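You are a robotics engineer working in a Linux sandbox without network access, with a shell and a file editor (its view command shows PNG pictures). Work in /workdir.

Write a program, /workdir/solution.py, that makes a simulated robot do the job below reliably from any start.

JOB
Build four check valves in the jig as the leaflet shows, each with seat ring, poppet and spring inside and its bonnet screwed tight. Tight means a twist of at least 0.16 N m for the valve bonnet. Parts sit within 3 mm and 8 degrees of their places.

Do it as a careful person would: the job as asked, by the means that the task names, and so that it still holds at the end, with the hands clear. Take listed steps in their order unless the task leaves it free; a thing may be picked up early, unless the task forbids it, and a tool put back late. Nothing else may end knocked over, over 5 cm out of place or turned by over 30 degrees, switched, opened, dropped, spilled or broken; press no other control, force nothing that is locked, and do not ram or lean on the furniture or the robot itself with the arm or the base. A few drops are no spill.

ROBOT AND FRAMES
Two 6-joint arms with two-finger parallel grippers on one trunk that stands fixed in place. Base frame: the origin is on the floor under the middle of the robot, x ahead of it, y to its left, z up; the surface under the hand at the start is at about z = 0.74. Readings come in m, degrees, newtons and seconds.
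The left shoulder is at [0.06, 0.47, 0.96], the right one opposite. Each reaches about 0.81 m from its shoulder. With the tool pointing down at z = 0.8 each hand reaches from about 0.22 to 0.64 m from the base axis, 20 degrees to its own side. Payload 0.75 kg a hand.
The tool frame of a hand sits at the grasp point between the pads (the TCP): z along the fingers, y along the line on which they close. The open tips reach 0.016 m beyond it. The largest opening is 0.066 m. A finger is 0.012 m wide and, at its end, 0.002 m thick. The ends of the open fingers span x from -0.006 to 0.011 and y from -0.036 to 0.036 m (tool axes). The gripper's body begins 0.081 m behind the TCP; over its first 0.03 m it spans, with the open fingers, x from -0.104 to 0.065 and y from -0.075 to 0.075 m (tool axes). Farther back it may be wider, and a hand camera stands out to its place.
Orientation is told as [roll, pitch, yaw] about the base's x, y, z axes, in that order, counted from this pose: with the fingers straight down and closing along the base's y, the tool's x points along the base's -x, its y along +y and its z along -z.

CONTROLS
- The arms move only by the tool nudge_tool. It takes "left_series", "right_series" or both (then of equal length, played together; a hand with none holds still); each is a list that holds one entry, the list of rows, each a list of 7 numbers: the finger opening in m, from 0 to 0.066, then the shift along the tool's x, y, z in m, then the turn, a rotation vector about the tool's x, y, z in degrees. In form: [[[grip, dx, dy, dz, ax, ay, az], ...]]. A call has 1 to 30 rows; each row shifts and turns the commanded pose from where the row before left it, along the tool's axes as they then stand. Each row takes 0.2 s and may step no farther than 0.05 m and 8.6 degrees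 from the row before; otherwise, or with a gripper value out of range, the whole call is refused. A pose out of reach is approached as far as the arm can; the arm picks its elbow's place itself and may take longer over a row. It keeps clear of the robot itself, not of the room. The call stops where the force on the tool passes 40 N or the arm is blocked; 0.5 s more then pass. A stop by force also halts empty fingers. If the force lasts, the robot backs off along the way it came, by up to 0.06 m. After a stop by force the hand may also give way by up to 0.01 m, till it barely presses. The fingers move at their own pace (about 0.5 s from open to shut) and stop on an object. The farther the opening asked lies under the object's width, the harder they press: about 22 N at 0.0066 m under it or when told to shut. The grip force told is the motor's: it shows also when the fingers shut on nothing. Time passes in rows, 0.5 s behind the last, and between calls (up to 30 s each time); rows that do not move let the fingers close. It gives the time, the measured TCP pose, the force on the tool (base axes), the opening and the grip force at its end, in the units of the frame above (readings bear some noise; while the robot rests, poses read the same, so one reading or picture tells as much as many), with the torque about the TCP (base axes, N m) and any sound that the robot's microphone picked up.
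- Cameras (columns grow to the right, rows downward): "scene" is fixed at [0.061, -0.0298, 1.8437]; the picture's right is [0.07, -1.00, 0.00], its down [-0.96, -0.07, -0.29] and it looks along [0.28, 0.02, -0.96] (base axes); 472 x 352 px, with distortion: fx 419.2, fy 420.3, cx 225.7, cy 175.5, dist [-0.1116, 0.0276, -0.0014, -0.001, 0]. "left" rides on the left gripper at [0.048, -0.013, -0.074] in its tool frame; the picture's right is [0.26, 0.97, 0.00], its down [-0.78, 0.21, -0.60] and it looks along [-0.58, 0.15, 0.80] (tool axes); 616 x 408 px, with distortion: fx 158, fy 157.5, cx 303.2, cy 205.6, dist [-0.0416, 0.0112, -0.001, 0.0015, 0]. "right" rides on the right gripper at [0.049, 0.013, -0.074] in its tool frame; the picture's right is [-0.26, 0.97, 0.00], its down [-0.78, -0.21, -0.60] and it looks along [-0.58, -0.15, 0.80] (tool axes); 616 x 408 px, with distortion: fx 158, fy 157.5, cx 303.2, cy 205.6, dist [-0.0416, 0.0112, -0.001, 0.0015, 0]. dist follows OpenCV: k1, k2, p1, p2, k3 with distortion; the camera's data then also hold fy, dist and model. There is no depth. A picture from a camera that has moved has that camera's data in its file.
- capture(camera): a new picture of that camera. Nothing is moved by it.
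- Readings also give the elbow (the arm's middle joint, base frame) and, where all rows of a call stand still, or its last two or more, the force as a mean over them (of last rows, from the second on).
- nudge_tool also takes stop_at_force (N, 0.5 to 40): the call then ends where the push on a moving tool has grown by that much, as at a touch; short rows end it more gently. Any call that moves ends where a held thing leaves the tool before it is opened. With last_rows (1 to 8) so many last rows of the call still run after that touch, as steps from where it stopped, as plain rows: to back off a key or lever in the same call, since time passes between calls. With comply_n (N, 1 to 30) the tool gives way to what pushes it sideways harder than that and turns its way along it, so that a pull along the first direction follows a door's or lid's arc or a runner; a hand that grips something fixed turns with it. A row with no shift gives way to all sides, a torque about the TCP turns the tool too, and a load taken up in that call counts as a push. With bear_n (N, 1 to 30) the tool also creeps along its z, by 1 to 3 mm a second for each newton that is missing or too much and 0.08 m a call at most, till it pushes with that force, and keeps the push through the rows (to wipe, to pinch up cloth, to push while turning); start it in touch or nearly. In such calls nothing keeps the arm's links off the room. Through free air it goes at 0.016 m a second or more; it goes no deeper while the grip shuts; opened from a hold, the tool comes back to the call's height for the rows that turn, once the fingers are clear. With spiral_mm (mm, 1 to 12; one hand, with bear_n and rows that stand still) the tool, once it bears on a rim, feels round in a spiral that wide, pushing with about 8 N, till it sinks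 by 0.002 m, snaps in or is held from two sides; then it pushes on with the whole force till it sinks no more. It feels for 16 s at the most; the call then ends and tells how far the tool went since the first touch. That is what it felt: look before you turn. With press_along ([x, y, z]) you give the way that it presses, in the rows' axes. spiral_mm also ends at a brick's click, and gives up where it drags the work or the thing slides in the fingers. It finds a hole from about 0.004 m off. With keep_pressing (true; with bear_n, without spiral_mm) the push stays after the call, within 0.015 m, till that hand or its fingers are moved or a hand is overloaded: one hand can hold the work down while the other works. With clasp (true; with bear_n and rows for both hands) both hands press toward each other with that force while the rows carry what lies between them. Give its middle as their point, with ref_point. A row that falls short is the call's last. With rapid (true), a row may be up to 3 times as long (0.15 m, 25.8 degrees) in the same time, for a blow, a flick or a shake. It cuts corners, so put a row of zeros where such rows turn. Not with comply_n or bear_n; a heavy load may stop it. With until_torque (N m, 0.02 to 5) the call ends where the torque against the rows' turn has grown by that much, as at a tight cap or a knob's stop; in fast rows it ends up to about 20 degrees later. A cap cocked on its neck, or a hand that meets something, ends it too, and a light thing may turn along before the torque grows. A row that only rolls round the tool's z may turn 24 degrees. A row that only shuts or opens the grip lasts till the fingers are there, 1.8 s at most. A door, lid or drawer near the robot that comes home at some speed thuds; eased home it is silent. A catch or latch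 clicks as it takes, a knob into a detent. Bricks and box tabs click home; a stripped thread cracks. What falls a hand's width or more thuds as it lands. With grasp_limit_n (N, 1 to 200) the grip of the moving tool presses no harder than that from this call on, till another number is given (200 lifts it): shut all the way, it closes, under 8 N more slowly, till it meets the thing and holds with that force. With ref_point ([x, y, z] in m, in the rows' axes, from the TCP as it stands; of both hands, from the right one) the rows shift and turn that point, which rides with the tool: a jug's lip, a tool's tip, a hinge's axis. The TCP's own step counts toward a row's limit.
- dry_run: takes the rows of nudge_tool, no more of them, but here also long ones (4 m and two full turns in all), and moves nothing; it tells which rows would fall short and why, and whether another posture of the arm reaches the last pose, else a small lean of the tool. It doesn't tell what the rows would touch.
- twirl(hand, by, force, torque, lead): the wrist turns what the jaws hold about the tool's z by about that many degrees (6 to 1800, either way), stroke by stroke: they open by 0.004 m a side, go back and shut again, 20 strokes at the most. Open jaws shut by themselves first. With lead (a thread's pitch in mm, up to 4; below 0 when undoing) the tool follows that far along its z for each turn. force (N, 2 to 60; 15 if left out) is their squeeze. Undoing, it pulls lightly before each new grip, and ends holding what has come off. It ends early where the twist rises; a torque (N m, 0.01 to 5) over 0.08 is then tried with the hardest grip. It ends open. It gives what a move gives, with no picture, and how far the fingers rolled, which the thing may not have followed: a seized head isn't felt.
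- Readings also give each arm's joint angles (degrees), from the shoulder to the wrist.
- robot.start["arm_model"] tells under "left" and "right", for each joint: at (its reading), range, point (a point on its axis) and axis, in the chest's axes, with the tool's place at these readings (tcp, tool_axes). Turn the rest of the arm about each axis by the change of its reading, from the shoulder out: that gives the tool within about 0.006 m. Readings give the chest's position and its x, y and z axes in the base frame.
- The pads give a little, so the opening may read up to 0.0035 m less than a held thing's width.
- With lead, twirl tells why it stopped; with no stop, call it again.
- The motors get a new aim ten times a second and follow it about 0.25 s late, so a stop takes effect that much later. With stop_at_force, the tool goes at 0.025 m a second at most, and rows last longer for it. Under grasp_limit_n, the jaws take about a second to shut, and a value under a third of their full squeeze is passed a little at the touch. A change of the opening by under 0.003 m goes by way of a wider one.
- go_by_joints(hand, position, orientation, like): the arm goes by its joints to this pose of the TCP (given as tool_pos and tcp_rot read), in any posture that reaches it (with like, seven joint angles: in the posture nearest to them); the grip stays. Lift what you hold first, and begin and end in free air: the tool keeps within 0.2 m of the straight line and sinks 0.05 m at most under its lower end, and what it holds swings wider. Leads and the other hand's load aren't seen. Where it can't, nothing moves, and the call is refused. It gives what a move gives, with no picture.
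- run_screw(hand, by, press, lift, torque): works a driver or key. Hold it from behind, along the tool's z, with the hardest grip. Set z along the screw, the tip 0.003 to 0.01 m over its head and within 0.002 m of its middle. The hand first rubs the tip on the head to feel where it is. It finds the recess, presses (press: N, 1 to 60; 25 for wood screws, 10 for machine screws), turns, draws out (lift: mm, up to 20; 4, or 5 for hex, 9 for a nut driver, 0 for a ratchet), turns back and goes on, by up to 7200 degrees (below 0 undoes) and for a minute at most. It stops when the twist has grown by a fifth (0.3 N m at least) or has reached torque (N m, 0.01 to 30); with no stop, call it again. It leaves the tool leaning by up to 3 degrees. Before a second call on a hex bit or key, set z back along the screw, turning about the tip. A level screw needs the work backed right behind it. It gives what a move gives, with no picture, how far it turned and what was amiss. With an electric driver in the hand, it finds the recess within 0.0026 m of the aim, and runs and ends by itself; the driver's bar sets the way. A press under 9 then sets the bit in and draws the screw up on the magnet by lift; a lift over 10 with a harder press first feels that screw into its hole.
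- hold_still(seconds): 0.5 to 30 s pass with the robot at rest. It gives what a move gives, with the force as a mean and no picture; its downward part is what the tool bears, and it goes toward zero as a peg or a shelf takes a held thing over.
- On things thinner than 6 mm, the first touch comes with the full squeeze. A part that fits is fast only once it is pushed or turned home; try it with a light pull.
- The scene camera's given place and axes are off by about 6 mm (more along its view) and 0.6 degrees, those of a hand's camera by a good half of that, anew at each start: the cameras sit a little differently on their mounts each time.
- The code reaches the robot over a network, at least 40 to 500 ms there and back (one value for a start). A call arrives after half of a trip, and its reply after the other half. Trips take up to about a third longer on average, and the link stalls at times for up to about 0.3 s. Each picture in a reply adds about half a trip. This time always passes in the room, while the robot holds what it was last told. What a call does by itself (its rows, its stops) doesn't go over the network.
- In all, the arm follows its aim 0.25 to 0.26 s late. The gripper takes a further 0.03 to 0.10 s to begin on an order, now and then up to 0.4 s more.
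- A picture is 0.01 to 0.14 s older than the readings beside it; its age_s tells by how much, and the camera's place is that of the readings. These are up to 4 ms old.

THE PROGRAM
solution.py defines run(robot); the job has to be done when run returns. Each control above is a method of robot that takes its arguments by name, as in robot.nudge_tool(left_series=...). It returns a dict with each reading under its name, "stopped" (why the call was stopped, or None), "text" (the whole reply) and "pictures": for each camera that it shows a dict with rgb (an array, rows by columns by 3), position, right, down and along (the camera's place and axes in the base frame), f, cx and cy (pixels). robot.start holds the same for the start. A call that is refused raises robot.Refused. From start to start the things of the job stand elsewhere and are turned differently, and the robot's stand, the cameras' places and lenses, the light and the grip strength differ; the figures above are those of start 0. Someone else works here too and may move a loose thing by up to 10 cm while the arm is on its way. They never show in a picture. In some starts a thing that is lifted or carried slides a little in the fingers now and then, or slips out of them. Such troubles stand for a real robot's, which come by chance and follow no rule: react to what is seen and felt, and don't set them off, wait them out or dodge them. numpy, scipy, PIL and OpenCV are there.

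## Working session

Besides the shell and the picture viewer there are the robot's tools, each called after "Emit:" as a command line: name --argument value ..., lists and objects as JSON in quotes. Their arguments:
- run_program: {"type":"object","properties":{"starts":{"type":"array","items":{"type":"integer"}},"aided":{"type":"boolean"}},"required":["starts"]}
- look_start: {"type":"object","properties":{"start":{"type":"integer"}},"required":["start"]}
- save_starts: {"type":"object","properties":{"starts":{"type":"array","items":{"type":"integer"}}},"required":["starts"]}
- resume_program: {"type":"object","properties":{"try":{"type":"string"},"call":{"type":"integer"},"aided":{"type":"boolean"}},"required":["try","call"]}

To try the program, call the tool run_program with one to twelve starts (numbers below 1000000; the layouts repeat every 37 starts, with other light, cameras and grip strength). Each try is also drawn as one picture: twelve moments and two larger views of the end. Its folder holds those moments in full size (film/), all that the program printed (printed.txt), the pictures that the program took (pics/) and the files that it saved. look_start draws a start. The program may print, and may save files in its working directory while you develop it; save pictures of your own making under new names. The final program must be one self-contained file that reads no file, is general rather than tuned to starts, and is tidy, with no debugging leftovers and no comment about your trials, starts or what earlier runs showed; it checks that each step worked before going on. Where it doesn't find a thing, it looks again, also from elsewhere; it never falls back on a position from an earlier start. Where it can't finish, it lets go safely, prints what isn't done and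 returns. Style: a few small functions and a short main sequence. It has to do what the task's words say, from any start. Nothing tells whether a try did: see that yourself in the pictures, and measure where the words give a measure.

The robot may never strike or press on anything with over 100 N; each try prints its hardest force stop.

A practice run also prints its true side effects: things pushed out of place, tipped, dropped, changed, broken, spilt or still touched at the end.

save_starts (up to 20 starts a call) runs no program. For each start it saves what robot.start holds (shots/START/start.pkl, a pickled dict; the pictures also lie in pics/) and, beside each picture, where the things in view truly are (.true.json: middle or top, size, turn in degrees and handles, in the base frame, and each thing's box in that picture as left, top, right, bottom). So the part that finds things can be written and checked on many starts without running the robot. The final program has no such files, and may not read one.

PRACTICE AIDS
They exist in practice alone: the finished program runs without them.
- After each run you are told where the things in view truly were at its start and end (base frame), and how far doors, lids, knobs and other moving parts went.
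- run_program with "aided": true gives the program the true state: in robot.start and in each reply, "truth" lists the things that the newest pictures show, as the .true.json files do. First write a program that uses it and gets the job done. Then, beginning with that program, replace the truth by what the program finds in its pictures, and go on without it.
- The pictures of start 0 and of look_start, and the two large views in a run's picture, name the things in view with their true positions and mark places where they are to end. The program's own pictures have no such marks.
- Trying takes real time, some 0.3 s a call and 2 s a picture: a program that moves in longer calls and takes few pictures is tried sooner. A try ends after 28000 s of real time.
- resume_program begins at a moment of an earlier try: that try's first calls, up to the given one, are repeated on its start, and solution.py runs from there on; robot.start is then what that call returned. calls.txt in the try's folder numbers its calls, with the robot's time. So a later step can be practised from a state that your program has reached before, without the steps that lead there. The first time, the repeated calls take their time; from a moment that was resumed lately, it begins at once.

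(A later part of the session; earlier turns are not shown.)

```bash
cd /workdir && sed -n 361,700p src/g_*.py; cat logwrap.py; cat devlib.py; cat xc.py mkx.py
```

```text
    return at(hand.pose, hand.load.pose[:3, 3]) - place[:3, 3]


def insert(bench, hand, n, heading):
    """Carry the load to a nest, feel it in, and let go once it is seen to be inside.

    The aim is a little short of the middle, since a hand that lands on a rim slides outwards. A close-fitting part
    that has gone in tells by how much this hand misjudges such parts."""
    kind, facing = hand.load.kind, frame(turn=np.radians(heading) * UP)
    bias = kind.six_sided * np.sum(hand.misjudged, 0) / (len(hand.misjudged) + 0.3) - [0.7 * MM * (1 + (kind is BONNET)), 0]
    bench.travel(hand, holding_over(hand, bench.nests[n], kind.entry + 14 * MM, heading))
    place = sight_target(bench, hand, n, carried=True)
    for further in np.array([(0, 0), (-1.7, 0), (1.7, 0), (0, 1.5), (0, -1.5), (0, 0)]) * MM:
        foot = feel_in(bench, hand, n, heading, place, frame(at(facing, np.r_[bias + further, 0])))
        if foot[2] < (kind.entry + kind.release) / 2 + 1.2 * MM and norm(foot[:2]) < 6 * MM:
            hand.misjudged += [np.clip(at(inv(facing), foot)[:2], -2.5 * MM, 2.5 * MM)] * kind.six_sided
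            return let_go(hand)
    raise Mishap(f"the {kind.name} does not go in")


def sight_ring(view, body):
    """In a body's brass bore a ring shows grey; one that stands on edge shows as a bright band. Gives its pose, or None."""
    mouth = box_points((-10, 10), (-10, 10), (40, 40), 1)
    mouth = mouth[norm(mouth[:, :2], axis=1) < 10 * MM]
    pixels = view.pixel(at(body, mouth))
    red, _, blue = sample(view.rgb, pixels[None])[0].T
    if not view.shows(pixels).all() or np.mean(blue > 0.7 * red) < 0.06:
        return None
    bright = np.percentile(blue, 95)
    band = np.linalg.eigh(np.cov(mouth[blue > 0.75 * bright].T))[1][:, 2]
    return body @ frame(RING.seat * UP, band * np.pi / 2 * (bright > 1.1 * np.median(red)))


def sight_spring(view, body):
    """A spring shows dark round the stem, over a body's rim. Gives its pose, or None."""
    maps, side = materials(view), prism(7, 13, 16)
    facing = unit(side[:, :2]) @ unit(at(inv(body), view.pose[:3, 3])[:2]) > 0.5
    coil = np.vstack([prism(6.5, 19, 19, 16), side[facing]]) + box_points((-1.5, 1.5), (-1.5, 1.5), (0, 0), 1.5)[:, None]
    pose, dark = body @ frame(SPRING.seat * UP), np.minimum(maps["dark"] + 0.3, 1) * (maps["brass"] < 0.3) * (view.hidden == 0)
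    return pose if sample(dark, view.pixel(at(pose, coil))).mean(1).max() > 0.64 else None


def sight_placed(bench, hand, kind, n):
    """Look for a part on top of valve n; a bonnet may be set on, screwed down or cocked. Gives its pose, or None."""
    view, nest, covers = look_at_jig(bench, hand), bench.nests[n], covers_of(bench, n, KINDS.index(kind))
    if kind in (RING, SPRING):
        return (sight_ring if kind is RING else sight_spring)(view, bench.valves[n][0].pose)
    heights = [30.5 * MM, TIGHT_HEIGHT, kind.seat] if kind is BONNET else [kind.seat]
    guesses = [pose for height in heights for pose in turned(kind, nest @ frame(height * UP))]
    pose, share = locate(view, kind, guesses, [1, 1, 2, 0, 0, 15 * kind.six_sided], covers)
    if kind is BONNET and share < 0.6:
        cocked = [pose for axis in unit(prism(1, 0, 0, 8)[:8]) for pose in turned(kind, nest @ frame(35.4 * MM * UP, 0.21 * axis))]
        pose, share = max((pose, share), locate(view, kind, cocked, [1, 1, 1, 4, 4, 15], covers), key=lambda fit: fit[1])
    return pose if share > (0.55 if kind is BONNET else 0.48) else None


def confirm(bench, kind, n, hand=None):
    """Whether a part is seen in valve n, by this hand from where it is or else from above; the valve's list follows that."""
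    top = at(bench.nests[n], (max(kind.seat + kind.height, BODY.height) + 0.045) * UP)
    for shift in [None] * bool(hand) + [(0.01, 0, 0), (0.015, 0.01, 0.04), (0.025, -0.015, -0.01)]:
        if shift:
            hand = bench.nearer(top)
            bench.travel(hand, looking_at(hand, top + shift))
        pose = sight_placed(bench, hand, kind, n)
        if pose is not None:
            break
    bench.valves[n][KINDS.index(kind):] = [] if pose is None else [Part(kind, pose)]
    return pose is not None


def review(bench, kind, n, hand):
    if not confirm(bench, kind, n, hand):
        raise Mishap(f"the {kind.name} does not rest in its place")


def reach_into(bench, hand, goal, opening):
    """Bring the fingers, opened so far, down to a pose at the jig."""
    hand.grip = opening
    bench.travel(hand, frame(0.035 * UP) @ goal)
    look_at_jig(bench, hand)
    hand.settle(goal, MM, MM, 4)


def topple(bench, hand, n, side):
    """Tip over a ring that stands on edge: the finger on this side goes down beside it in the bore, and the gripper opens."""
    body, ring = bench.valves[n]
    point = at(body.pose, 32 * MM * UP)
    ahead = bearing(hand, point)
    aside = np.clip((ring.azimuth - ahead) % 180 - 90, -60, 60)
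    poses = (tips_at(point, lean, ahead + share * aside) for share in (1, 0.6, 0) for lean in LEANS[:-3])
    goal = next((pose for pose in poses if hand.reaches(pose, 0.5)), looking_at(hand, point))
    goal = frame(at(frame(turn=np.radians(heading_of(goal)) * UP), [(lean_of(goal) - 15) / 6.5 * MM, 15.3 * MM * side, 0])) @ goal
    reach_into(bench, hand, frame(11 * MM * UP) @ goal, 16 * MM)
    hand.lower(goal)
    hand.set_grip(44 * MM)
    hand.set_grip(28 * MM)
    hand.rise(0.05)


def stir(bench, hand, n):
    """Push a ring that leans in its body down with the shut fingertips."""
    goal = looking_at(hand, at(bench.nests[n], 30 * MM * UP))
    reach_into(bench, hand, frame(0.014 * UP) @ goal, 0)
    hand.lower(goal, wiggle=True)
    hand.rise(0.05)


def pull_upright(bench, hand, n):
    """Take a cocked bonnet by its spout, and draw that over the middle of the valve."""
    spout = 39 * MM * UP
    goal = looking_at(hand, at(bench.nests[n], BONNET.seat * UP + spout))
    reach_into(bench, hand, frame(at(bench.valves[n][-1].pose, spout) - at(goal, TIP)) @ goal, 0.04)
    hand.set_grip(0)
    hand.settle(goal, MM, MM, 3)
    hand.set_grip(0.04)
    hand.rise(0.04)


def straighten(bench, kind, n):
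    """Right the newest part of a valve if it sits askew."""
    hand = bench.nearer(bench.nests[n][:3, 3])
    for side in (0, 1, 0, -1, 0, 1, 0):
        if bench.valves[n][-1].tilt < 5:
            return
        if kind is BONNET:
            pull_upright(bench, hand, n)
        elif side:
            topple(bench, hand, n, side)
        else:
            stir(bench, hand, n)
        review(bench, kind, n, hand)
    raise Mishap(f"the {kind.name} sits askew")


def empty(bench, hand):
    """Get a hand into free air, with its load put back where it came from."""
    if hand.width < 4 * MM:
        hand.load = None
    elif hand.grip == 0 and not hand.load:
        hand.set_grip(min(OPEN, hand.width + 10 * MM))
    if hand.adrift or hand.pose[2, 3] < TABLE + 0.11:
        hand.rise(max(0.03, TABLE + 0.115 - hand.pose[2, 3]))
    if hand.load:
        hand.load.width = hand.width
        sight_load(hand, hand.look(), shifts=slides(hand.load.kind))
        set_down(bench, hand, hand.origin)


def recover(bench):
    """Empty the hands, and find whatever has gone astray."""
    for hand in bench.hands:
        empty(bench, hand)
    hand = min(bench.hands, key=lambda hand: hand.pose[2, 3])
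    search(bench, hand, at(hand.pose, TIP))


def persist(bench, step, *details):
    """Do a step, and after a mishap clear up and begin it again."""
    for attempt in range(12):
        try:
            if attempt:
                recover(bench)
            return step(bench, *details)
        except Mishap as mishap:
            trouble = mishap
            print("trying again:", mishap)
    raise Stuck(str(trouble))


def bring(bench, way, n=None):
    """Follow a plan to valve n, or else to a free spot. False if there is none."""
    if way:
        hand, part, lean, heading, goal = way
        bench.failures.append((hand, part.middle, heading))
        pick(bench, hand, part, lean, heading)
        if n is None:
            set_down(bench, hand, goal)
        else:
            insert(bench, hand, n, heading_of(goal))
            review(bench, part.kind, n, hand)
        bench.failures.pop()
    return bool(way)


def raise_fallen(bench):
    for _ in range(6):
        if not any(bring(bench, plan_raising(bench, part)) for part in bench.loose if not part.stands):
            return


def clear_behind_jig(bench):
    """Fetch the parts from between the jig and the leaflet, where built valves would bar the way."""
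    raise_fallen(bench)
    for _ in range(8):
        behind = [part for part in bench.loose if (np.abs(at(inv(bench.station), part.middle)[:2] - (0.1, 0)) < (0.06, 0.135)).all()]
        if not any(bring(bench, plan(bench, [part])) for part in behind if part.stands):
            return


def fetch(bench, kind, n):
    """Bring a part of this kind into valve n, by way of a free spot if no one hand can take it there."""
    if bench.missing(kind) > 0 and confirm(bench, kind, n):
        return
    for turn in range(1, 7):
        raise_fallen(bench)
        if bring(bench, plan(bench, bench.standing(kind), n, LEANS if turn > 2 else LEANS[:-2]), n):
            return
        if turn != 4 and bring(bench, plan(bench, bench.standing(kind))):
            continue
        if kind is RING and any(drag_clear(bench, ring) for ring in bench.standing(kind)):
            recover(bench)
        else:
            survey(bench)
    raise Stuck(f"no {kind.name} is to be found within reach")


# ---------------------------------------------------------------- screwing a bonnet tight

WIDE, TIGHT_HEIGHT, TIGHT_TWIST = 0.05, 28 * MM, 0.35


def plan_strokes(bench, n):
    """The hand, lean and middle heading with most room for strokes of a sixth of a turn."""
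    options = []
    for hand in bench.hands:
        for lean in LEANS:
            costs = bench.costs(hand, at(bench.nests[n], 44 * MM * UP), WIDE, lean, bench.valves[n])
            worst = np.max([np.roll(costs, k) for k in range(-6, 7)], 0) + lean / 15
            options.append((worst.min(), hand, lean, HEADINGS[worst.argmin()]))
    if not cheapest(options):
        raise Stuck("there is no room to turn the bonnet")
    return cheapest(options)


def twist(hand):
    return hand.read("moment") @ hand.pose[:3, 2]


def screw(bench, n):
    """Turn a bonnet clockwise stroke by stroke until it is felt to be tight and seen to be down."""
    hand, lean, middle = plan_strokes(bench, n)
    bonnet = bench.valves[n][-1]

    def arc(start, end, height=44 * MM):
        return [tips_at(np.r_[bonnet.pose[:2, 3], PLATE + height], lean, heading)
                for heading in np.linspace(start, end, 2 + int(abs(end - start) / 5))]

    def sight():
        review(bench, BONNET, n, hand)
        bonnet.pose = bench.valves[n][-1].pose
        if bonnet.tilt > 5:
            raise Mishap("the bonnet sits askew")

    hand.grip = WIDE
    bench.travel(hand, arc(middle, middle, 0.095)[0])
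    sight()
    bench.travel(hand, arc(middle, middle, 0.095)[0])
    start = middle + sixth(yaw_of(bonnet.pose) + 30 - middle)
    hand.move(*arc(middle, start, 0.085))
    for stroke in range(30):
        hand.settle(arc(start, start)[0], MM, MM, 4)
        if stroke % 6 == 0:
            look_at_jig(bench, hand)
            hand.settle(arc(start, start)[0], MM, MM, 4)
        hand.set_grip(0)
        try:
            hand.move(*arc(start, middle - 30)[1:], learn=0.3, rests=2, until_torque=0.25)
        except Stopped:
            pivot = frame(bonnet.pose[:3, 3] + hand.aim[:3, 3] - hand.pose[:3, 3])
            for _ in range(3):
                if twist(hand) > -TIGHT_TWIST:
                    hand.send([pivot @ frame(turn=np.radians(-3) * UP) @ inv(pivot) @ hand.aim], rests=3)
        felt = -twist(hand)
        hand.set_grip(WIDE)
        if felt > TIGHT_TWIST or hand.adrift:
            break
        start = middle + 30
        hand.move(*arc(middle - 30, start)[1:])
    hand.rise(0.05)
    sight()
    if felt < TIGHT_TWIST or bonnet.pose[2, 3] > PLATE + TIGHT_HEIGHT + 2 * MM:
        raise Mishap("the bonnet is not yet tight")
    bench.tight.add(n)


# ---------------------------------------------------------------- the job

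def fit(bench, kind, n):
    """Do one step of the leaflet on valve n."""
    for lacking in KINDS[len(bench.valves[n]):KINDS.index(kind) + 1]:
        fetch(bench, lacking, n)
    straighten(bench, kind, n)
    if kind is BONNET:
        screw(bench, n)


def build(bench):
    """Follow the leaflet: one kind of part after the other, each for all four valves."""
    persist(bench, survey)
    persist(bench, clear_behind_jig)
    for kind, n in itertools.product(KINDS, np.argsort([abs(nest[1, 3]) for nest in bench.nests])):
        persist(bench, fit, kind, n)


def park(bench):
    for hand in bench.hands:
        empty(bench, hand)
        bench.travel(hand, rest_pose(hand))


def run(robot):
    hands, bench = [Hand(robot, side) for side in SHOULDER], None
    try:
        bench = set_up(hands)
        build(bench)
    except Stuck as reason:
        print("stopped:", reason)
        print("not done:", bench.unfinished() if bench else "all four valves")
    try:
        if bench:
            persist(bench, park)
    except Stuck as reason:
        print("the hands could not be parked:", reason)


import pickle, base64, io, sys, time, traceback
np.set_printoptions(precision=4, suppress=True, linewidth=200)
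LOG = []; CALLS = [globals().get('BASE', 0)]; TXT = open('log.txt', 'w'); RB = []; _print = print
def mm(p): return (np.asarray(p)*1e3).round(1)
def say(*a): _print(CALLS[0], *a, file=TXT, flush=True)
T0 = time.time(); MISHAPS = [0]
def print(*a):
    say('PRINT', *a); _print(CALLS[0], *a); MISHAPS[0] += 1
    if MISHAPS[0] > globals().get('CAP', 10): say('CAPPED'); raise KeyboardInterrupt
def note(*a): LOG.append(('note', {}, {'note': a}))
class Logged:
    def __init__(s, r):
        s.r = r; s.start = r.start; s.Refused = r.Refused; LOG.append(('start', {}, r.start)); s.truth = r.start.get('truth'); RB.append(s)
    def __getattr__(s, n):
        def f(**k):
            if time.time()-T0 > globals().get('LIMIT', 5000): say('TIME LIMIT'); raise KeyboardInterrupt
            r = getattr(s.r, n)(**k); CALLS[0] += 1; keep = dict(r, call=CALLS[0]); s.truth = r.get('truth', s.truth)
            keep['pictures'] = {c: dict(p, rgb=None) for c, p in r.get('pictures', {}).items()}
            LOG.append((n, k, keep))
            odd = [l for l in r['text'].split('\n') if not l.startswith(('left', 'right', 'chest', 'time', 'truth', 'stops so', 'stopped'))] if n != 'capture' else []
            if odd or r['stopped']: say('   !', n, r['stopped'], str(odd)[:300])
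            return r
        return f
def tr(name, p):
    T = [t for t in RB[0].truth or [] if name in t['name']]
    if not T: return ''
    t = min(T, key=lambda t: norm(np.array(t['centre'])-p))
    return 'T%s z%s tilt %s yaw %s' % (mm(np.array(t['centre'][:2])-p[:2]), mm(np.array(t['foot_top_z'])-PLATE), t['tilt'], t['yaw'])
def checkpoint(name, B, *more):
    keep = [(h.robot, h.reading) for h in B.hands]
    for h in B.hands: h.robot = h.reading = None
    class P(pickle.Pickler):
        def persistent_id(s, o): return o.name if isinstance(o, Kind) else '#'+o.__name__ if isinstance(o, type) and globals().get(o.__name__) is o and 'scipy' not in o.__module__ else None
    f = io.BytesIO(); P(f).dump((B, *more)); note('checkpoint', name, CALLS[0], f.getvalue())
    for h, k in zip(B.hands, keep): h.robot, h.reading = k
def restore(robot):
    class U(pickle.Unpickler):
        def persistent_load(s, o): return globals()[o[1:]] if o[0]=='#' else [k for k in KINDS if k.name == o][0]
    x = U(io.BytesIO(base64.b64decode(STATE))).load()
    for h in x[0].hands: h.robot, h.reading = robot, robot.start; h.__dict__.setdefault('posture', [50, 15, 0, 80, 0, 84, 50]); h.__dict__.setdefault('origin', None); h.__dict__.setdefault('misjudged', []); h.__dict__.setdefault('trim', np.zeros(6))
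    x[0].__dict__.setdefault('tight', set()); x[0].__dict__.setdefault('bumps', []); x[0].__dict__.setdefault('failures', []); x[0].__dict__.setdefault('phantoms', [])
    return x
def hook(name, before=None, after=None, owner=None):
    f = getattr(owner, name) if owner else globals().get(name)
    if f is None: return
    def g(*a, **k):
        if before: before(*a, **k)
        r = f(*a, **k)
        if after: after(r, *a, **k)
        return r
    if owner: setattr(owner, name, g)
    else: globals()[name] = g
def _desc(p): return '%s yaw %.1f tilt %.1f' % (mm(p[:3,3]), yaw_of(p), np.degrees(np.arccos(min(1, p[2,2]))))
LAST = {'share': 0, 'jig': 0}
def _tracked(r, view, kind, pose, *a, **k): note('fit', kind.name, inv(view.pose)@r[0], r[1]); LAST['share'] = r[1]
_track = track; _locate = locate
def track(view, kind, *a, **k):
    r = _track(view, kind, *a, **k)
    if not LAST.get('multi'): _tracked(r, view, kind, None)
    return r
def locate(view, kind, *a, **k):
    LAST['multi'] = True; r = _locate(view, kind, *a, **k); LAST['multi'] = False; _tracked(r, view, kind, None)
    return r
hook('track_jig', after=lambda r, *a, **k: (note('jig', r[0], r[2]), LAST.update(jig=r[2])))
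hook('look', after=lambda v, h: note('view', h.side, v.pose, h.mount, v.opening), owner=Hand)
hook('survey', after=lambda r, B, *a: say('survey', [(p.kind.name[:3]+'_'*(not p.stands), *mm(p.middle[:2]).round().astype(int).tolist()) for p in B.loose], [sum(p.kind is k for p in B.loose) for k in KINDS], 'trays', trays(B)))
def trays(B): return [(*mm(p[k[1], :2]).tolist(), round(float(yaw_of(TRAY_TURNS[k[0]])), 1)) for p, v in zip(TRAY_PLACES, B.tray_votes) for k in [np.unravel_index(v.argmax(), v.shape)]]
def _g(h): return mm(at(h.load.pose, h.load.kind.grip_height*UP)-TIP)
def _over(h, place): return mm(at(h.pose, h.load.pose[:3,3])-place[:3,3])
hook('pick', lambda B, h, p, *a: (LAST.update(c0=CALLS[0]), say(' pick', p.kind.name, h.side, tuple(int(x) for x in a), _desc(p.pose), '%.2f' % p.likeness)),
     lambda r, B, h, p, *a: say('   gripped', mm(h.width), h.read('grasp_force'), _g(h)))
hook('close_in', after=lambda r, h, p, l, hd: say('   closed in', mm(at(h.pose, TIP)-p.hold(hd)[0])))
hook('set_grip', after=lambda r, h, o: o == 0 and LAST.get('c0') and (say('   shut', mm(h.width), mm(at(h.pose, TIP))), LAST.update(c0=0)), owner=Hand)
hook('sight_loose', after=lambda r, v, p, *a: say('   loose', _desc(p.pose), '%.2f' % LAST['share'], tr(p.kind.name, p.middle)))
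def _load0(h, *a, **k): LAST['load'] = h.load.pose.copy()
def _load1(r, h, *a, **k):
    d = vector(inv(LAST['load'])@h.load.pose)
    say('   load', _g(h), 'change', mm(d[:3]), np.degrees(d[3:]).round(1), '%.2f' % r, 'w', mm(h.width), tr(h.load.kind.name, at(h.pose, h.load.middle)))
hook('sight_load', _load0, _load1)
hook('sight_target', after=lambda r, B, h, n, *a, **k: (LAST.update(place=r), say('   target', mm(r[:2,3]-B.nests[n][:2,3]), '%.2f' % LAST['share'], 'jig %.2f' % LAST['jig'], 'off', mm(at(h.offset, r[:3,3])-r[:3,3]), 'AT', _over(h, r))))
hook('insert', lambda B, h, n, hd: say(' insert', n, '%.0f' % hd))
hook('feel_in', after=lambda r, B, h, n, hd, p, e: say('   FELT', h.load.kind.name, mm(r), 'shift', mm(e[:2, 3]), 'tips %.1f' % mm(at(h.pose, TIP)[2]-PLATE), h.read('force')))
hook('lower', after=lambda r, h, g, **k: say('     lower', mm(at(h.pose, TIP)-at(g, TIP)), h.read('force')), owner=Hand)
hook('set_down', lambda B, h, p, *a: say(' set_down', mm(at(p, TIP)), 'lean %.0f heading %.0f' % (lean_of(p), heading_of(p))), lambda r, B, *a: say('   put', _desc(B.loose[-1].pose)))
hook('drag_clear', lambda B, p: say(' drag', mm(p.middle)))
def _p0(h, pt, *a): LAST.update(path=[at(h.pose, pt)], pt=pt)
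hook('step', after=lambda r, h, *a: LAST['path'].append(at(h.pose, LAST['pt'])), owner=Hand)
hook('centre', _p0, lambda r, h, pt, t, w: say('     centre', ' '.join('%.1f,%.1f,%.1f' % tuple(mm(p-t)) for p in LAST['path'])), owner=Hand)
hook('sink', _p0, lambda r, h, pt, z, *a: say('     sink', ' '.join('%.1f,%.1f,%.1f' % tuple(mm(p-np.r_[LAST['path'][0][:2], z])) for p in LAST['path']), 'fz %.0f' % h.read('force')[2]), owner=Hand)
hook('wiggle', after=lambda r, h, *a: say('     wiggled', a, mm(at(h.pose, TIP)), h.read('force')), owner=Hand)
hook('settle', before=lambda h, *a, **k: LAST.update(c=CALLS[0]), after=lambda r, h, g, *a, **k: CALLS[0]-LAST['c'] > 4 and say('     settle', r, CALLS[0]-LAST['c'], mm(at(h.pose, TIP)-at(g, TIP))), owner=Hand)
hook('confirm', after=lambda r, B, k, n, *a, **kw: say('   CONFIRM', k.name, n, r and _desc(inv(B.nests[n])@B.valves[n][-1].pose), '%.2f' % LAST['share'], tr(k.name, B.nests[n][:3,3]+.03*UP)))
hook('sight_placed', after=lambda r, B, h, k, n, *a: say('   placed', k.name, n, r is not None and _desc(inv(B.nests[n])@r), '%.2f' % LAST['share']))
hook('search', after=lambda r, B, *a: say('searched', [B.missing(k) for k in KINDS], [(p.kind.name[:3], *mm(p.middle[:2]).round().astype(int).tolist(), round(p.likeness, 2), p.stands) for p in B.loose[-2:]]))
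hook('plan_strokes', after=lambda r, B, n: say(' strokes', n, r[0].side, r[1:]))
hook('twist', after=lambda r, h: say('   twist %.2f' % r, 'w', mm(h.read('gripper_width')), 'hd %.1f' % heading_of(h.pose)))
hook('stir', lambda B, h, n: say(' STIR', h.side, n))
hook('topple', lambda B, h, n, s: say(' TOPPLE', h.side, n, s, 'az %.0f bearing %.0f' % (B.valves[n][-1].azimuth, bearing(h, B.nests[n][:3,3]))))
hook('pull_upright', lambda B, h, n: say(' PULL', h.side, n))
hook('look_closely', after=lambda r, B, h, p: say(' closely', h.side, mm(p[:2]), [(q.kind.name[:3]+'_'*(not q.stands), round(q.likeness, 2)) for q in r if apart_by(q.middle, p) < .03]))
if globals().get('NOSCREW'): screw = lambda B, n: None
DONE = []
_persist = persist
def persist(B, step, *d):
    key = ' '.join([step.__name__.replace('g', 'survey') if step.__name__ == 'g' else step.__name__]+[getattr(x, 'name', str(x)) for x in d])
    if globals().get('SKIP') and not DONE and key != SKIP: return
    if globals().get('STOP') and key.startswith(STOP): raise KeyboardInterrupt
    DONE.append(key); say('STEP', key, 't=%.0f' % max(h.reading['time_s'] for h in B.hands)); checkpoint(key, B)
    return _persist(B, step, *d)
if globals().get('SKIP'):
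    set_up = lambda hands: restore(RB[0])[0]
    _init = Hand.__init__
    Hand.__init__ = lambda s, *a: None
_run = run
def run(robot):
    t = time.time()
    try: _run(Logged(robot))
    except KeyboardInterrupt: pass
    except Exception:
        say(traceback.format_exc()); raise
    finally:
        pickle.dump(LOG, open('log.pkl', 'wb')); say('END real %.0f s' % (time.time()-t))
import glob,pickle,json,sys,time
for _f in sorted(glob.glob('/workdir/src/[a-y]_*.py')): exec(compile(open(_f).read(),_f,'exec'))
np.set_printoptions(precision=4,suppress=True,linewidth=200)
def mm(p): return (np.asarray(p)*1e3).round(1)
def save(n,im): cv2.imwrite(n,np.clip(im[...,::-1] if im.ndim==3 else im,0,255).astype(np.uint8))
def draw(view,items,sc=3,crop=None,gamma=1,r=4):
    rgb=view.rgb if crop is None else cv2.getRectSubPix(view.rgb,(crop[2],crop[3]),(crop[0]+(crop[2]-1)/2,crop[1]+(crop[3]-1)/2))
    o=np.array([0,0] if crop is None else crop[:2])
    im=np.clip(cv2.resize(255*(rgb/255)**gamma,None,fx=sc,fy=sc,interpolation=cv2.INTER_CUBIC),0,255).astype(np.uint8)
    for uv,col in items:
        for p in np.reshape(uv,(-1,2)):
            if np.abs(p).max()<2000: cv2.circle(im,tuple(np.round(((p-o+.5)*sc-.5)*4).astype(int).tolist()),r,col,-1,cv2.LINE_AA,2)
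    return im
def tile(ims,n):
    h=max(i.shape[0] for i in ims); w=max(i.shape[1] for i in ims)
    ims=[np.pad(i,((0,h-i.shape[0]),(0,w-i.shape[1]),(0,0))) for i in ims]; ims+=[ims[0]*0]*(-len(ims)%n)
    return np.vstack([np.hstack(ims[i:i+n]) for i in range(0,len(ims),n)])
def label(im,t):
    im=np.ascontiguousarray(im); cv2.putText(im,t,(3,13),0,.45,(0,0,0),3); cv2.putText(im,t,(3,13),0,.45,(255,255,0),1); return im
KN={k.name:k for k in KINDS}
class Fake:
    def __init__(s,start): s.start=start
def run_dir(r): return r if '/' in r else glob.glob('/workdir/runs/'+('%03d_start%s'%(int(r.split(':')[0]),r.split(':')[1])))[0]
_C={}
def load_log(run):
    run=run_dir(run)
    if run not in _C: _C.clear(); _C[run]=pickle.load(open(run+'/log.pkl','rb'))
    return _C[run]
def views(run,want=None):
    L=load_log(run); reading=None
    cs=[r['call'] for n,k,r in L if n=='capture']; files=dict(zip(cs,sorted(glob.glob(run_dir(run)+'/pics/*.png'),key=lambda f:int(f.split('/')[-1].split('_')[0]))[-len(cs):]))
    for i,(n,k,r) in enumerate(L):
        if 'left_tool_pos' in r: reading=r
        if n=='capture' and (want is None or r['call'] in want):
            ns=[]
            for m,_,q in L[i+1:i+200]:
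                if m!='note': break
                ns.append(q['note'])
            p=r['pictures'][k['camera']]; vn=[x for x in ns if x[0]=='view']
            if not vn: continue
            _,side,pose,mount,opening=vn[0]; v=View(dict(p,rgb=cv2.imdecode(p['rgb'],1) if p['rgb'] is not None else cv2.imread(files[r['call']])[...,::-1].copy()),pose); v.picture=p
            v.side,v.mount,v.opening,v.notes,v.call,v.truth,v.reading=side,mount,opening,ns,r['call'],r.get('truth'),reading
            Hand.hide_fingers(v,v); yield v
def overlay(v):
    it=[]; best={}
    for n in v.notes:
        if n[0]=='fit' and (n[1] not in best or n[3]>best[n[1]][3]-.03): best[n[1]]=n
        if n[0]=='jig': it.append((v.pixel(jig_edges(v,n[1])[:,:3],n[1]),(0,0,255)))
    for n in best.values():
        e,o=KN[n[1]].shape.seen_from(inv(n[2])[:3,3]); it.append((v.pixel(e[:,:3],n[2]),(255,0,0)))
    return it
def state(run,key=None):
    import io
    class U(pickle.Unpickler):
        def persistent_load(s,o): return globals()[o[1:]] if o[0]=='#' else KN[o]
    c=[r['note'] for n,k,r in load_log(run) if n=='note' and r['note'][0]=='checkpoint' and key in (None,r['note'][1])][0]
    B=U(io.BytesIO(c[3])).load()[0]; rd=[r for n,k,r in load_log(run) if r.get('call',0)<=c[2] and 'left_tool_pos' in r][-1]
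    for h in B.hands: h.reading=rd
    return B
def crops(items,mode='co',n=6):
    ims=[]
    for run,calls in items:
        for v in views(run,set(calls)):
            it=overlay(v) if 'o' in mode else []
            if 'f' in mode: im=draw(v,it,1,r=2)
            else:
                u=v.pixel(TIP,inv(v.mount)); im=draw(v,it,2.2,(int(u[0])-55,int(u[1])-100,110,130),r=3)
            ims.append(label(im,'%s %d %s'%(run,v.call,' '.join('%.2f'%n[-1] for n in v.notes if n[0] in('fit','jig'))[:30])))
    save('v/a.png',tile(ims,min(len(ims),n)))
def track_of(run,name,near,rad=.15):
    """print changes in the truth of things of this name"""
    seen={}
    for n,k,r in load_log(run):
        for t in r.get('truth') or []:
            if name in t['name'] and norm(np.array(t['centre'][:2])-near)<rad:
                key=(tuple(np.round(np.array(t['centre'])/.003)),round(t['tilt']/10))
                if key not in seen: seen[key]=1; print(r.get('call'),n,mm(t['centre']),t['tilt'],t['yaw'])
def big(items,n=4,w=170,h=150,sc=2.0,ov=True):
    ims=[]
    for run,calls in items:
        for v in views(run,set(calls)):
            u=v.pixel(TIP,inv(v.mount)); ims.append(label(draw(v,overlay(v) if ov else [],sc,(int(u[0])-w//2,int(u[1])-h+35,w,h),r=3),'%s %d'%(run,v.call)))
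    save('v/a.png',tile(ims,n))
CAP=4; LIMIT=900
def build(bench):
    w=KEY.split(); kind=[k for k in KINDS if k.name==' '.join(w[1:-1])][0]; n=int(w[-1])
    ps=bench.standing(kind)
    confirm(bench,kind,n)
    bench.loose=[p for p in bench.loose if p.kind is not kind]; Bench.complete=lambda s:True
    persist(bench,fit,kind,n)
import sys,pickle,base64,os
# mkx.py exp run:call ... : resume build keyed by time
from devlib import run_dir
S={}
for a in sys.argv[2:]:
    r,s,c=a.split(':'); d=run_dir(r+':'+s); L=pickle.load(open(d+'/log.pkl','rb')); c=int(c)
    cp=[x['note'] for n,k,x in L if n=='note' and x['note'][0]=='checkpoint' and x['note'][2]<=c][-1]
    x=[x for n,k,x in L if x.get('call')==c][0]; assert 'left_tool_pos' in x or print(a,'no readings') or 1
    t=float(open(d+'/calls.txt').read().split('\n%d '%c)[1].split()[0])
    S[t]=(base64.b64encode(cp[3]).decode(),cp[1],c); print(os.path.basename(d),c,cp[1],t,x.get('time_s'))
os.system('cat src/[a-y]_*.py > solution.py')
open('solution.py','a').write('\nSTATES=%r\n'%S+open(sys.argv[1]).read()+open('logwrap.py').read()+'''
_run2 = run
def run(robot):
    global STATE, KEY, set_up
    STATE, KEY, CALLS[0] = STATES[min(STATES, key=lambda t: abs(t-robot.start['time_s']))]
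    def set_up(hands):
        B = restore(RB[0])[0]
        for h in B.hands: h.aim, h.adrift, h.load, h.grip = h.read_pose(), True, None, h.width; h.rise(.03)
        return B
    Hand.__init__ = lambda s, *a: None
    _run2(robot)
''')
```

```bash
cd /workdir && grep -n -E "STEP|PRINT|pick|survey|closely|searched|CONFIRM" runs/045_start37/log.txt | cut -c1-260 | head -40; echo; grep -E "STEP|PRINT|pick|survey|closely|searched|CONFIRM|placed" runs/045_start37/log.txt | cut -c1-260 | tail -22
```

```text
1:32 STEP survey t=59
2:59  closely left [357.8 359.4] [('bod', 0.86), ('bon', 0.88)]
3:59 survey [('sea', 568, -276), ('sea', 682, -403), ('sea', 690, -288), ('sea', 410, 69), ('pop', 402, -99), ('pop', 386, -151), ('bod', 539, 218), ('bod', 526, 280), ('bod', 399, 228), ('bod', 427, 10), ('pop', 426, -40), ('pop', 354, -14), ('bon', 351, 47),
4:59 STEP clear_behind_jig t=115
5:59  pick spring left (45, -45) [612.5  10.5 742. ] yaw 0.0 tilt 0.0 0.89
7:63 PRINT trying again: there is no longer room to grip the spring from this side
8:64 searched [0, 0, 0, 0, 0] [('bon', 363, 364, 0.88, np.True_), ('spr', 614, 12, 0.89, np.True_)]
9:64 STEP fit body 2 t=128
10:64  pick body left (25, -35) [526.4 279.7 742. ] yaw 30.0 tilt 0.0 0.97
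32:99    CONFIRM body 2 [-0.1  0.4 -0.7] yaw -0.1 tilt 0.0 0.63 T[-8.   7.7] z[ 0. 40.] tilt 0 yaw 150.0
33:99 STEP fit body 1 t=185
34:99  pick body right (20, 55) [427.1  10.2 742. ] yaw 40.0 tilt 0.0 0.96
56:137    CONFIRM body 1 [0.4 0.2 0.6] yaw -0.5 tilt 0.0 0.66 T[-6.5  8.7] z[ 0. 40.] tilt 0 yaw 90.0
57:137 STEP fit body 3 t=249
58:137  pick body left (15, -45) [399.4 227.8 742. ] yaw 20.0 tilt 0.0 0.97
79:169    CONFIRM body 3 [ 0.   0.4 -0.8] yaw -0.3 tilt 0.0 0.58 T[-8.6  7.7] z[ 0. 40.] tilt 0 yaw -90.0
80:169 STEP fit body 0 t=303
81:169  pick body left (10, -35) [539.  217.8 742. ] yaw 0.0 tilt 0.0 0.98
96:199  pick body right (10, 50) [431.6  14.6 742. ] yaw 40.5 tilt 0.0 1.00
117:236    CONFIRM body 0 [ 0.3 -0.1  0.6] yaw 0.7 tilt 0.0 0.59 T[-5.9  7.7] z[ 0. 40.] tilt 0 yaw 90.0
118:236 STEP fit seat ring 2 t=413
119:236  pick seat ring right (30, 30) [ 567.5 -275.8  742. ] yaw 0.0 tilt 0.0 1.09
141:273    CONFIRM seat ring 2 [-0.1  0.4 13.3] yaw -0.1 tilt 0.0 0.64 T[-8.   6.7] z[14. 22.] tilt 0 yaw 91.0
142:273 STEP fit seat ring 1 t=470
143:273  pick seat ring right (20, 0) [ 682.1 -403.3  742. ] yaw 0.0 tilt 0.0 1.07
165:311    CONFIRM seat ring 1 [ 0.4  0.2 14.6] yaw -0.5 tilt 0.0 0.68 T[-7.5  7.7] z[14. 22.] tilt 0 yaw -69.0
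166:311 STEP fit seat ring 3 t=532
167:311  pick seat ring left (15, -65) [409.8  68.7 742. ] yaw 0.0 tilt 0.0 1.01
188:345    CONFIRM seat ring 3 [ 0.   0.4 13.2] yaw -0.3 tilt 0.0 0.58 T[-8.6  7.7] z[14. 22.] tilt 0 yaw 90.0
189:345 STEP fit seat ring 0 t=586
190:345  pick seat ring right (25, 10) [ 690.2 -288.   742. ] yaw 0.0 tilt 0.0 1.07
199:361 PRINT trying again: the seat ring was not gripped well
200:365  closely right [ 610.8 -286.1] []
201:368  closely right [ 610.8 -236.1] []
202:368 searched [0, 0, 0, 0, 0] [('spr', 614, 12, 0.89, np.True_), ('sea', 696, -285, 1.07, np.True_)]
203:368  pick seat ring right (35, 35) [ 696.5 -284.8  742. ] yaw 0.0 tilt 0.0 1.07
225:402    CONFIRM seat ring 0 [ 0.3 -0.1 14.6] yaw 0.7 tilt 0.0 0.68 T[-5.9  7.7] z[14. 22.] tilt 0 yaw 88.0
226:402 STEP fit poppet 2 t=680
227:402  pick poppet right (30, 40) [426.2 -40.5 742. ] yaw 0.0 tilt 0.0 0.95
248:429    CONFIRM poppet 2 [ 0.1  0.3 21.4] yaw -0.0 tilt 0.0 0.74 T[-7.   7.7] z[22. 48.] tilt 0 yaw 52.0

598    CONFIRM spring 1 [ 0.4  0.2 28.6] yaw -0.5 tilt 0.0 0.00 T[-8.5  7.7] z[28. 49.] tilt 0 yaw -42.0
598 STEP fit spring 3 t=983
598  pick spring right (10, 0) [ 324.  -274.9  742. ] yaw 0.0 tilt 0.0 0.89
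624  pick spring left (15, -45) [417.7 -14.4 742. ] yaw 45.7 tilt 0.0 1.00
664    placed spring 3 [ 0.   0.4 27.2] yaw -0.3 tilt 0.0 0.00
664    CONFIRM spring 3 [ 0.   0.4 27.2] yaw -0.3 tilt 0.0 0.00 T[-7.6  7.7] z[28. 49.] tilt 0 yaw -128.0
664 STEP fit spring 0 t=1089
693  closely left [357.4 359.6] [('bod', 0.87), ('bon', 0.89), ('bon_', 0.81), ('bon_', 0.81)]
693 survey [('bon', 394, 124), ('bon', 537, 371), ('bon', 351, 46), ('spr', 612, 11), ('bon', 363, 364)] [0, 0, 0, 1, 4] trays [(-50.0, -256.5, 0.0), (-48.0, 254.5, 0.0)]
722  closely left [357.4 359.9] [('bod', 0.87), ('bon', 0.89), ('bon_', 0.8), ('bon_', 0.81)]
722 survey [('bon', 394, 124), ('bon', 537, 371), ('bon', 351, 46), ('spr', 612, 12), ('bon', 363, 364)] [0, 0, 0, 1, 4] trays [(-50.0, -256.5, 0.0), (-48.0, 254.5, 0.0)]
751  closely left [357.8 359.2] [('bod', 0.87), ('bon', 0.88), ('bon_', 0.8), ('bon_', 0.8)]
751 survey [('bon', 395, 122), ('bon', 537, 370), ('bon', 348, 44), ('spr', 614, 13), ('bon', 363, 364)] [0, 0, 0, 1, 4] trays [(-50.0, -256.5, 0.0), (-48.0, 254.5, 0.0)]
780  closely left [357.8 359.9] [('bod', 0.86), ('bon', 0.88), ('bon_', 0.8), ('bon_', 0.8)]
780 survey [('bon', 537, 371), ('bon', 394, 125), ('bon', 351, 46), ('spr', 615, 12), ('bon', 362, 364)] [0, 0, 0, 1, 4] trays [(-50.0, -256.5, 0.0), (-48.0, 254.5, 0.0)]
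809  closely left [357.8 360. ] [('bod', 0.85), ('bon', 0.87), ('bon_', 0.79), ('bon_', 0.79)]
809 survey [('bon', 395, 122), ('bon', 537, 372), ('bon', 351, 46), ('spr', 612, 11), ('bon', 362, 364)] [0, 0, 0, 1, 4] trays [(-50.0, -256.5, 0.0), (-48.0, 254.5, 0.0)]
838  closely left [357.9 359.4] [('bod', 0.86), ('bon', 0.87), ('bon_', 0.8), ('bon_', 0.8)]
838 survey [('bon', 395, 122), ('bon', 537, 371), ('bon', 351, 47), ('spr', 612, 12), ('bon', 363, 364)] [0, 0, 0, 1, 4] trays [(-50.0, -256.5, 0.0), (-48.0, 254.5, 0.0)]
838 PRINT stopped: no spring is to be found within reach
838 PRINT not done: valve 1 from the right lacks spring, bonnet, tightening; valve 2 from the right lacks bonnet, tightening; valve 3 from the right lacks bonnet, tightening; valve 4 from the right lacks bonnet, tightening
838 STEP park t=1446
```

```bash
cd /workdir && awk '$1>=150 && $1<=330' runs/045_start45/log.txt | grep -v -E "centre|sink|loose" | cut -c1-220 | head -70
```

```text
151      settle True 5 [-0.3  0.3  0.6]
154      lower [ 0.4  0.3 -0.1] [0.  0.3 3.1]
155    load [-1.4  0.1 -0.5] change [ 0.  -0.1  0.2] [-0.4 -0.2 -0.1] 0.68 w 28.6 T[-0.2 -3.4] z[ 0. 40.] tilt 0 yaw -30.0
155    target [0. 0.] 0.68 jig 0.76 off [ 1.1 -0.8  0.3] AT [-0.1 -0.6  0.2]
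155    FELT body [-0.1 -0.6  0.2] shift [-0.8 -0.8] tips 20.2 [0.  0.3 3.1]
158    placed body 3 [-0.1  0.1  0.1] yaw 2.0 tilt 0.0 0.66
158    CONFIRM body 3 [-0.1  0.1  0.1] yaw 2.0 tilt 0.0 0.66 T[-0.3 -3.8] z[ 0. 40.] tilt 0 yaw -30.0
158 STEP fit body 0 t=304
158  pick body left (35, -25) [716.8 255.5 742. ] yaw 50.0 tilt 0.0 0.93
169    closed in [0.2 0.6 0.3]
170    shut 28.8 [718.4 255.5 760.7]
171    load [-1.1  0.   0.1] change [ 0.3 -0.7  0.5] [ 0.3 -0.2  1.2] 0.61 w 28.8 T[ 0.7 -5.2] z[-12.  28.] tilt 0 yaw 48.0
171    gripped 28.8 21.5 [-1.1  0.   0.1]
171  set_down [459. -96. 761.] lean 35 heading -35
172    ! nudge_tool stopped in row 13 (left hand): the held thing left the tool; the commanded pose is now the measured one []
172 PRINT trying again: stopped in row 13 (left hand): the held thing left the tool; the commanded pose is now the measured one
177  closely left [655. 238.] []
177 searched [0, 0, 0, 0, 0] [('pop', 520, -206, 0.84, np.True_), ('bod', 714, 243, 0.95, np.True_)]
177  pick body left (40, -50) [713.9 242.8 742. ] yaw 50.0 tilt 0.0 0.95
189    closed in [-0.1  0.2  0.1]
190    shut 29.4 [716.1 242.9 761.5]
191    load [ 0.1  0.2 -0.2] change [0.1 0.3 0.2] [-0.1  0.3  0.6] 0.57 w 29.4 T[ 0.9 -4.2] z[-12.  28.] tilt 0 yaw 49.0
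191    gripped 29.4 22.5 [ 0.1  0.2 -0.2]
191  set_down [459. -96. 761.] lean 40 heading -25
196    load [ 0.5  0.1 -0.4] change [ 0.1  0.5 -0.1] [ 0.2 -0.4  0.2] 0.62 w 29.4 T[ 0.2 -3.3] z[ 60. 101.] tilt 1 yaw 69.0
204      lower [ 1.9 -1.8  4.8] [ 3.9 -8.8  5.6]
206    put [460.6 -97.6 742. ] yaw 69.6 tilt 0.0
206  pick body right (20, 30) [460.6 -97.6 742. ] yaw 69.6 tilt 0.0 1.00
219    closed in [-1.1 -1.1 -0.2]
220    shut 29.0 [461.1 -98.8 760.8]
221    load [-1.5 -0.5 -0. ] change [-0.1 -0.5  0.1] [0.1 0.  0.4] 0.70 w 29.0 T[-1.5 -3.5] z[-12.  28.] tilt 0 yaw 70.0
221    gripped 29.0 22.6 [-1.5 -0.5 -0. ]
221  insert 0 50
224    load [-1.7 -0.4 -0.5] change [ 0.3 -0.2  0.5] [-0.5 -0.6  2.3] 0.69 w 28.6 T[-1.5 -3.3] z[22. 63.] tilt 1 yaw 93.0
224    target [0. 0.] 0.69 jig 0.88 off [-0.   0.1  0. ] AT [ 1.  -0.3 23.7]
226    load [-1.8 -0.4 -0.4] change [ 0.2 -0.2 -0. ] [-0.3 -0.2  0.7] 0.71 w 28.6 T[-1.4 -4. ] z[14. 54.] tilt 0 yaw 91.0
226    target [0. 0.] 0.71 jig 0.89 off [ 0.1 -0.3  0.4] AT [-0.2 -0.8 15.8]
236      lower [1.1 0.6 1.1] [8.3 4.  8.8]
237    load [-1.8 -0.3 -0.4] change [-0.   0.1 -0. ] [0.1 0.4 0.5] 0.71 w 28.6 T[-1.1 -3.8] z[ 0. 40.] tilt 0 yaw 90.0
237    target [0. 0.] 0.71 jig 0.81 off [-0.  -0.1  0. ] AT [ 0.6 -0.   0.7]
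237    FELT body [ 0.6 -0.   0.7] shift [-0.4 -0.8] tips 20.7 [8.3 4.  8.8]
240    placed body 0 [-0.1  0.   0.7] yaw -0.9 tilt 0.0 0.66
240    CONFIRM body 0 [-0.1  0.   0.7] yaw -0.9 tilt 0.0 0.66 T[-1.7 -3.8] z[ 0. 40.] tilt 0 yaw 90.0
240 STEP fit seat ring 2 t=456
240  pick seat ring left (30, -50) [413.7 -71.5 742. ] yaw 0.0 tilt 0.0 1.07
256    closed in [-0.1  0.7 -0.5]
257    shut 19.5 [415.6 -70.7 745.7]
258    load [-0.6  0.2 -0.3] change [ 0.2  0.1 -0. ] [-0.1 -0.1 -0. ] 0.85 w 19.5 T[-0.  -3.2] z[-12.  -4.] tilt 1 yaw -169.0
258    gripped 19.5 22.0 [-0.6  0.2 -0.3]
258  insert 2 -45
262    load [-0.7  0.2 -0.3] change [ 0. -0.  0.] [ 0.1  0.1 -0. ] 0.83 w 19.5 T[ 0.7 -3.3] z[56. 64.] tilt 1 yaw -164.0
262    target [0.3 0. ] 0.64 jig 0.86 off [-0.1 -0.3  0.3] AT [ 0.2 -0.6 57.2]
264    load [-0.6  0.2 -0.3] change [-0.  0. -0.] [ 0.1  0.  -0. ] 0.87 w 19.5 T[ 1.3 -3.6] z[42. 51.] tilt 1 yaw -164.0
264    target [0.4 0. ] 0.55 jig 0.86 off [-0.3 -0.5  0.6] AT [-1.5  0.7 43.9]
271      settle True 7 [ 0.4  0.  -0.7]
275      lower [ 0.4 -1.5  2.3] [ 4.2 -4.2  9. ]
276    load [-0.5  0.2 -0.3] change [-0.   0.1 -0. ] [-0.3 -0.1 -0. ] 0.70 w 19.5 T[ 1.3 -3.3] z[37. 46.] tilt 1 yaw -164.0
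276    target [ 0.8 -0.1] 0.61 jig 0.85 off [-0.6 -0.1  0.3] AT [-0.8 -0.4 38.5]
276    FELT seat ring [-0.8 -0.4 38.5] shift [-0.5  0.5] tips 43.6 [ 4.2 -4.2  9. ]
279    placed seat ring 2 False 0.61
282    placed seat ring 2 [ 0.2 -0.3 14. ] yaw 2.5 tilt 0.0 0.61
282    CONFIRM seat ring 2 [ 0.2 -0.3 14. ] yaw 2.5 tilt 0.0 0.61 T[-0.8 -3.8] z[14. 22.] tilt 0 yaw -178.0
282 STEP fit seat ring 1 t=531
282  pick seat ring right (30, 25) [ 601. -292.  742.] yaw 0.0 tilt 0.0 1.12
295    closed in [-1.7 -0.7 -0.5]
296    shut 19.3 [ 600.6 -293.1  749.8]
297    load [-2.2 -0.5  0.5] change [ 1.2 -0.  -0.1] [ 0.  -0.2  0. ] 0.65 w 19.3 T[-4.8 -4.4] z[-8.  0.] tilt 0 yaw 20.0
297    gripped 19.3 22.2 [-2.2 -0.5  0.5]
297  insert 1 40
301    load [-2.3 -0.4  0.2] change [-0.1  0.1  0.2] [-0.1 -0.2  0. ] 0.69 w 19.3 T[-2.  -4.9] z[53. 62.] tilt 0 yaw 36.0
```

```bash
cd /workdir && awk '$1>=615 && $1<=720' runs/045_start46/log.txt | grep -v -E "centre|sink|loose" | cut -c1-220 | head -50
```

```text
615    put [411.5  33.3 742. ] yaw 10.5 tilt 0.0
615  pick poppet left (10, -45) [411.5  33.3 742. ] yaw 10.5 tilt 0.0 1.00
632    closed in [ 0.2 -0.1  0.4]
633    shut 8.6 [411.1  32.6 755.6]
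634    load [ 1.9 -0.1 -0.2] change [-0.7  0.5 -0.2] [-0.3 -0.1  0. ] 0.73 w 8.6 T[ 1.3 -0.8] z[-12.  14.] tilt 0 yaw -112.0
634    gripped 8.6 21.9 [ 1.9 -0.1 -0.2]
634  insert 3 -40
635    ! nudge_tool stopped in row 13 (left hand): the held thing left the tool; the commanded pose is now the measured one []
635 PRINT trying again: stopped in row 13 (left hand): the held thing left the tool; the commanded pose is now the measured one
640  closely left [448.4  69. ] [('spr', 0.78)]
643  closely left [378.4 119. ] []
646  closely left [408.4 -11. ] []
649  closely left [498.4  69. ] []
678  closely left [488.2 278.8] []
681  closely left [373.4 265.4] []
684  closely left [490.  357.3] []
713  closely left [437.6 128.3] []
719  closely right [ 816.4 -396.1] []
```

```bash
cd /workdir && awk '$1>=330' runs/045_start45/log.txt | grep -E "STEP|PRINT|pick|survey|closely|searched|CONFIRM|FELT|!" | cut -c1-200 | head -60
```

```text
345  pick seat ring left (20, -50) [428.6 -14.1 742. ] yaw 90.1 tilt 0.0 1.00
374    FELT seat ring [-0.8  0.2 38.1] shift [-0.5  0.5] tips 43.2 [-5.3  3.8  7.3]
377    CONFIRM seat ring 3 [-0.1  0.1 14.1] yaw 2.0 tilt 0.0 0.61 T[-1.3 -4.8] z[14. 22.] tilt 0 yaw 58.0
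377 STEP fit seat ring 0 t=709
377  pick seat ring right (20, 90) [ 535.8 -339.4  742. ] yaw 0.0 tilt 0.0 1.07
415    FELT seat ring [ 0.3  0.9 37.6] shift [-0.5 -0.4] tips 43.2 [-0.9 -0.2  6.6]
418    CONFIRM seat ring 0 [-0.1  0.  14.7] yaw -0.9 tilt 0.0 0.71 T[-1.7 -3.8] z[14. 22.] tilt 0 yaw -126.0
418 STEP fit poppet 2 t=780
418  pick poppet left (30, -45) [481. -46. 742.] yaw 0.0 tilt 0.0 0.94
450    FELT poppet [-1.4  0.1 27.1] shift [-0.5  0.5] tips 41.4 [-0.7 -1.2  3.7]
462    CONFIRM poppet 2 False 0.15 T[ 28.2 -20.8] z[63. 95.] tilt 13 yaw 108.0
462 PRINT trying again: the poppet does not rest in its place
465  closely left [600.7   9.9] []
468  closely left [530.7  59.9] []
471  closely left [560.7 -70.1] []
474  closely left [650.7   9.9] [('bod', 0.71), ('bon', 0.85)]
504  closely left [416.1  93.3] [('sea', 0.55), ('pop', 0.64), ('pop_', 0.58)]
507  closely left [415.4 367.6] [('sea', 0.57), ('pop', 0.64), ('pop_', 0.66)]
510  closely left [585.7 367.8] [('sea', 0.57), ('pop', 0.63), ('pop_', 0.65)]
513  closely left [656.2   4.6] [('bod', 0.65), ('bon', 0.8)]
543  closely left [383.9 460.4] [('pop', 0.57), ('pop_', 0.66)]
546  closely left [535.4 457.1] [('sea', 0.57), ('pop', 0.68), ('pop_', 0.63)]
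549  closely left [555.5 469. ] [('sea', 0.57), ('pop', 0.69), ('pop_', 0.64)]
552  closely left [577.  482.8] [('sea', 0.56), ('pop', 0.69), ('pop_', 0.6)]
581  closely left [596.2 495.3] [('sea', 0.58), ('pop', 0.67), ('pop_', 0.6)]
584  closely left [436.  298.2] [('sea', 0.63), ('pop', 0.66), ('pop_', 0.62)]
587  closely left [434.   25.2] [('sea', 0.59), ('pop', 0.63), ('pop_', 0.57)]
591  closely left [617.9 510.9] [('sea', 0.56), ('pop', 0.67), ('pop_', 0.61)]
591 survey [('bon', 545, 211), ('spr', 487, -264), ('bon', 473, 32), ('bon', 554, 386), ('spr', 367, -315), ('pop', 647, -263), ('bon', 366, 177), ('spr', 410, -119), ('pop', 543, -159), ('spr', 770, 
591 searched [0, 0, 1, 0, -1] [('bon', 655, 2, 0.91, np.True_), ('pop', 520, -205, 0.91, np.True_)]
601    CONFIRM poppet 2 False 0.10 T[ 26.2 -20.8] z[55. 87.] tilt 12 yaw 95.0
601  pick poppet right (40, 50) [ 519.7 -204.6  742. ] yaw 0.0 tilt 0.0 0.91
636    FELT poppet [ 0.4 -0.2 30.3] shift [-0.4 -0.5] tips 45.8 [2.8 2.  4. ]
652    CONFIRM poppet 2 False 0.17 T[-0.8 -5.8] z[ 0. 26.] tilt 0 yaw 104.0
652 PRINT trying again: the poppet does not rest in its place
657  closely left [599.7  10.3] []
660  closely left [529.7  60.3] []
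663  closely left [559.7 -69.7] []
666  closely left [649.7  10.3] [('bod', 0.68), ('bon', 0.82)]
697  closely left [654.8   2.6] [('bod', 0.63), ('bon', 0.79)]
704  closely right [644.7 -27.2] [('bod', 0.58), ('bod', 0.58)]
710  closely left [577.9 427.1] []
739  closely left [497.9  68.9] []
768  closely left [582.  243.9] []
768 survey [('bon', 545, 211), ('spr', 487, -265), ('bon', 366, 174), ('bon', 473, 32), ('spr', 367, -314), ('pop', 646, -264), ('bon', 554, 386), ('spr', 412, -122), ('bon', 655, 1), ('pop', 543, -15
768 searched [0, 0, 2, 0, -1] [('pop', 543, -159, 0.92, np.True_), ('spr', 769, -357, 0.9, np.True_)]
777    CONFIRM poppet 2 False 0.22 T[-0.8 -5.8] z[ 0. 26.] tilt 0 yaw 104.0
777  pick poppet right (40, 5) [ 646.4 -264.5  742. ] yaw 0.0 tilt 0.0 0.94
808    FELT poppet [-0.6 -0.  29.7] shift [-0.5 -0.4] tips 45.0 [-3.5 -4.3  4.3]
824    CONFIRM poppet 2 False 0.12 T[-0.8 -5.8] z[ 0. 26.] tilt 0 yaw 104.0
824 PRINT trying again: the poppet does not rest in its place
827  closely left [599.1  10. ] []
830  closely left [529.1  60. ] []
833  closely left [559.1 -70. ] []
836  closely left [649.1  10. ] [('bod', 0.67), ('bon', 0.82)]
867  closely left [496.1  29.9] [('bod', 0.89), ('bon', 0.89)]
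870  closely left [654.9   3.8] [('bod', 0.64), ('bon', 0.8)]
877  closely right [643.2 -26. ] [('bod', 0.57), ('bod', 0.58)]
881  closely right [ 659.6 -592. ] []
911  closely left [355.  199.5] []
```

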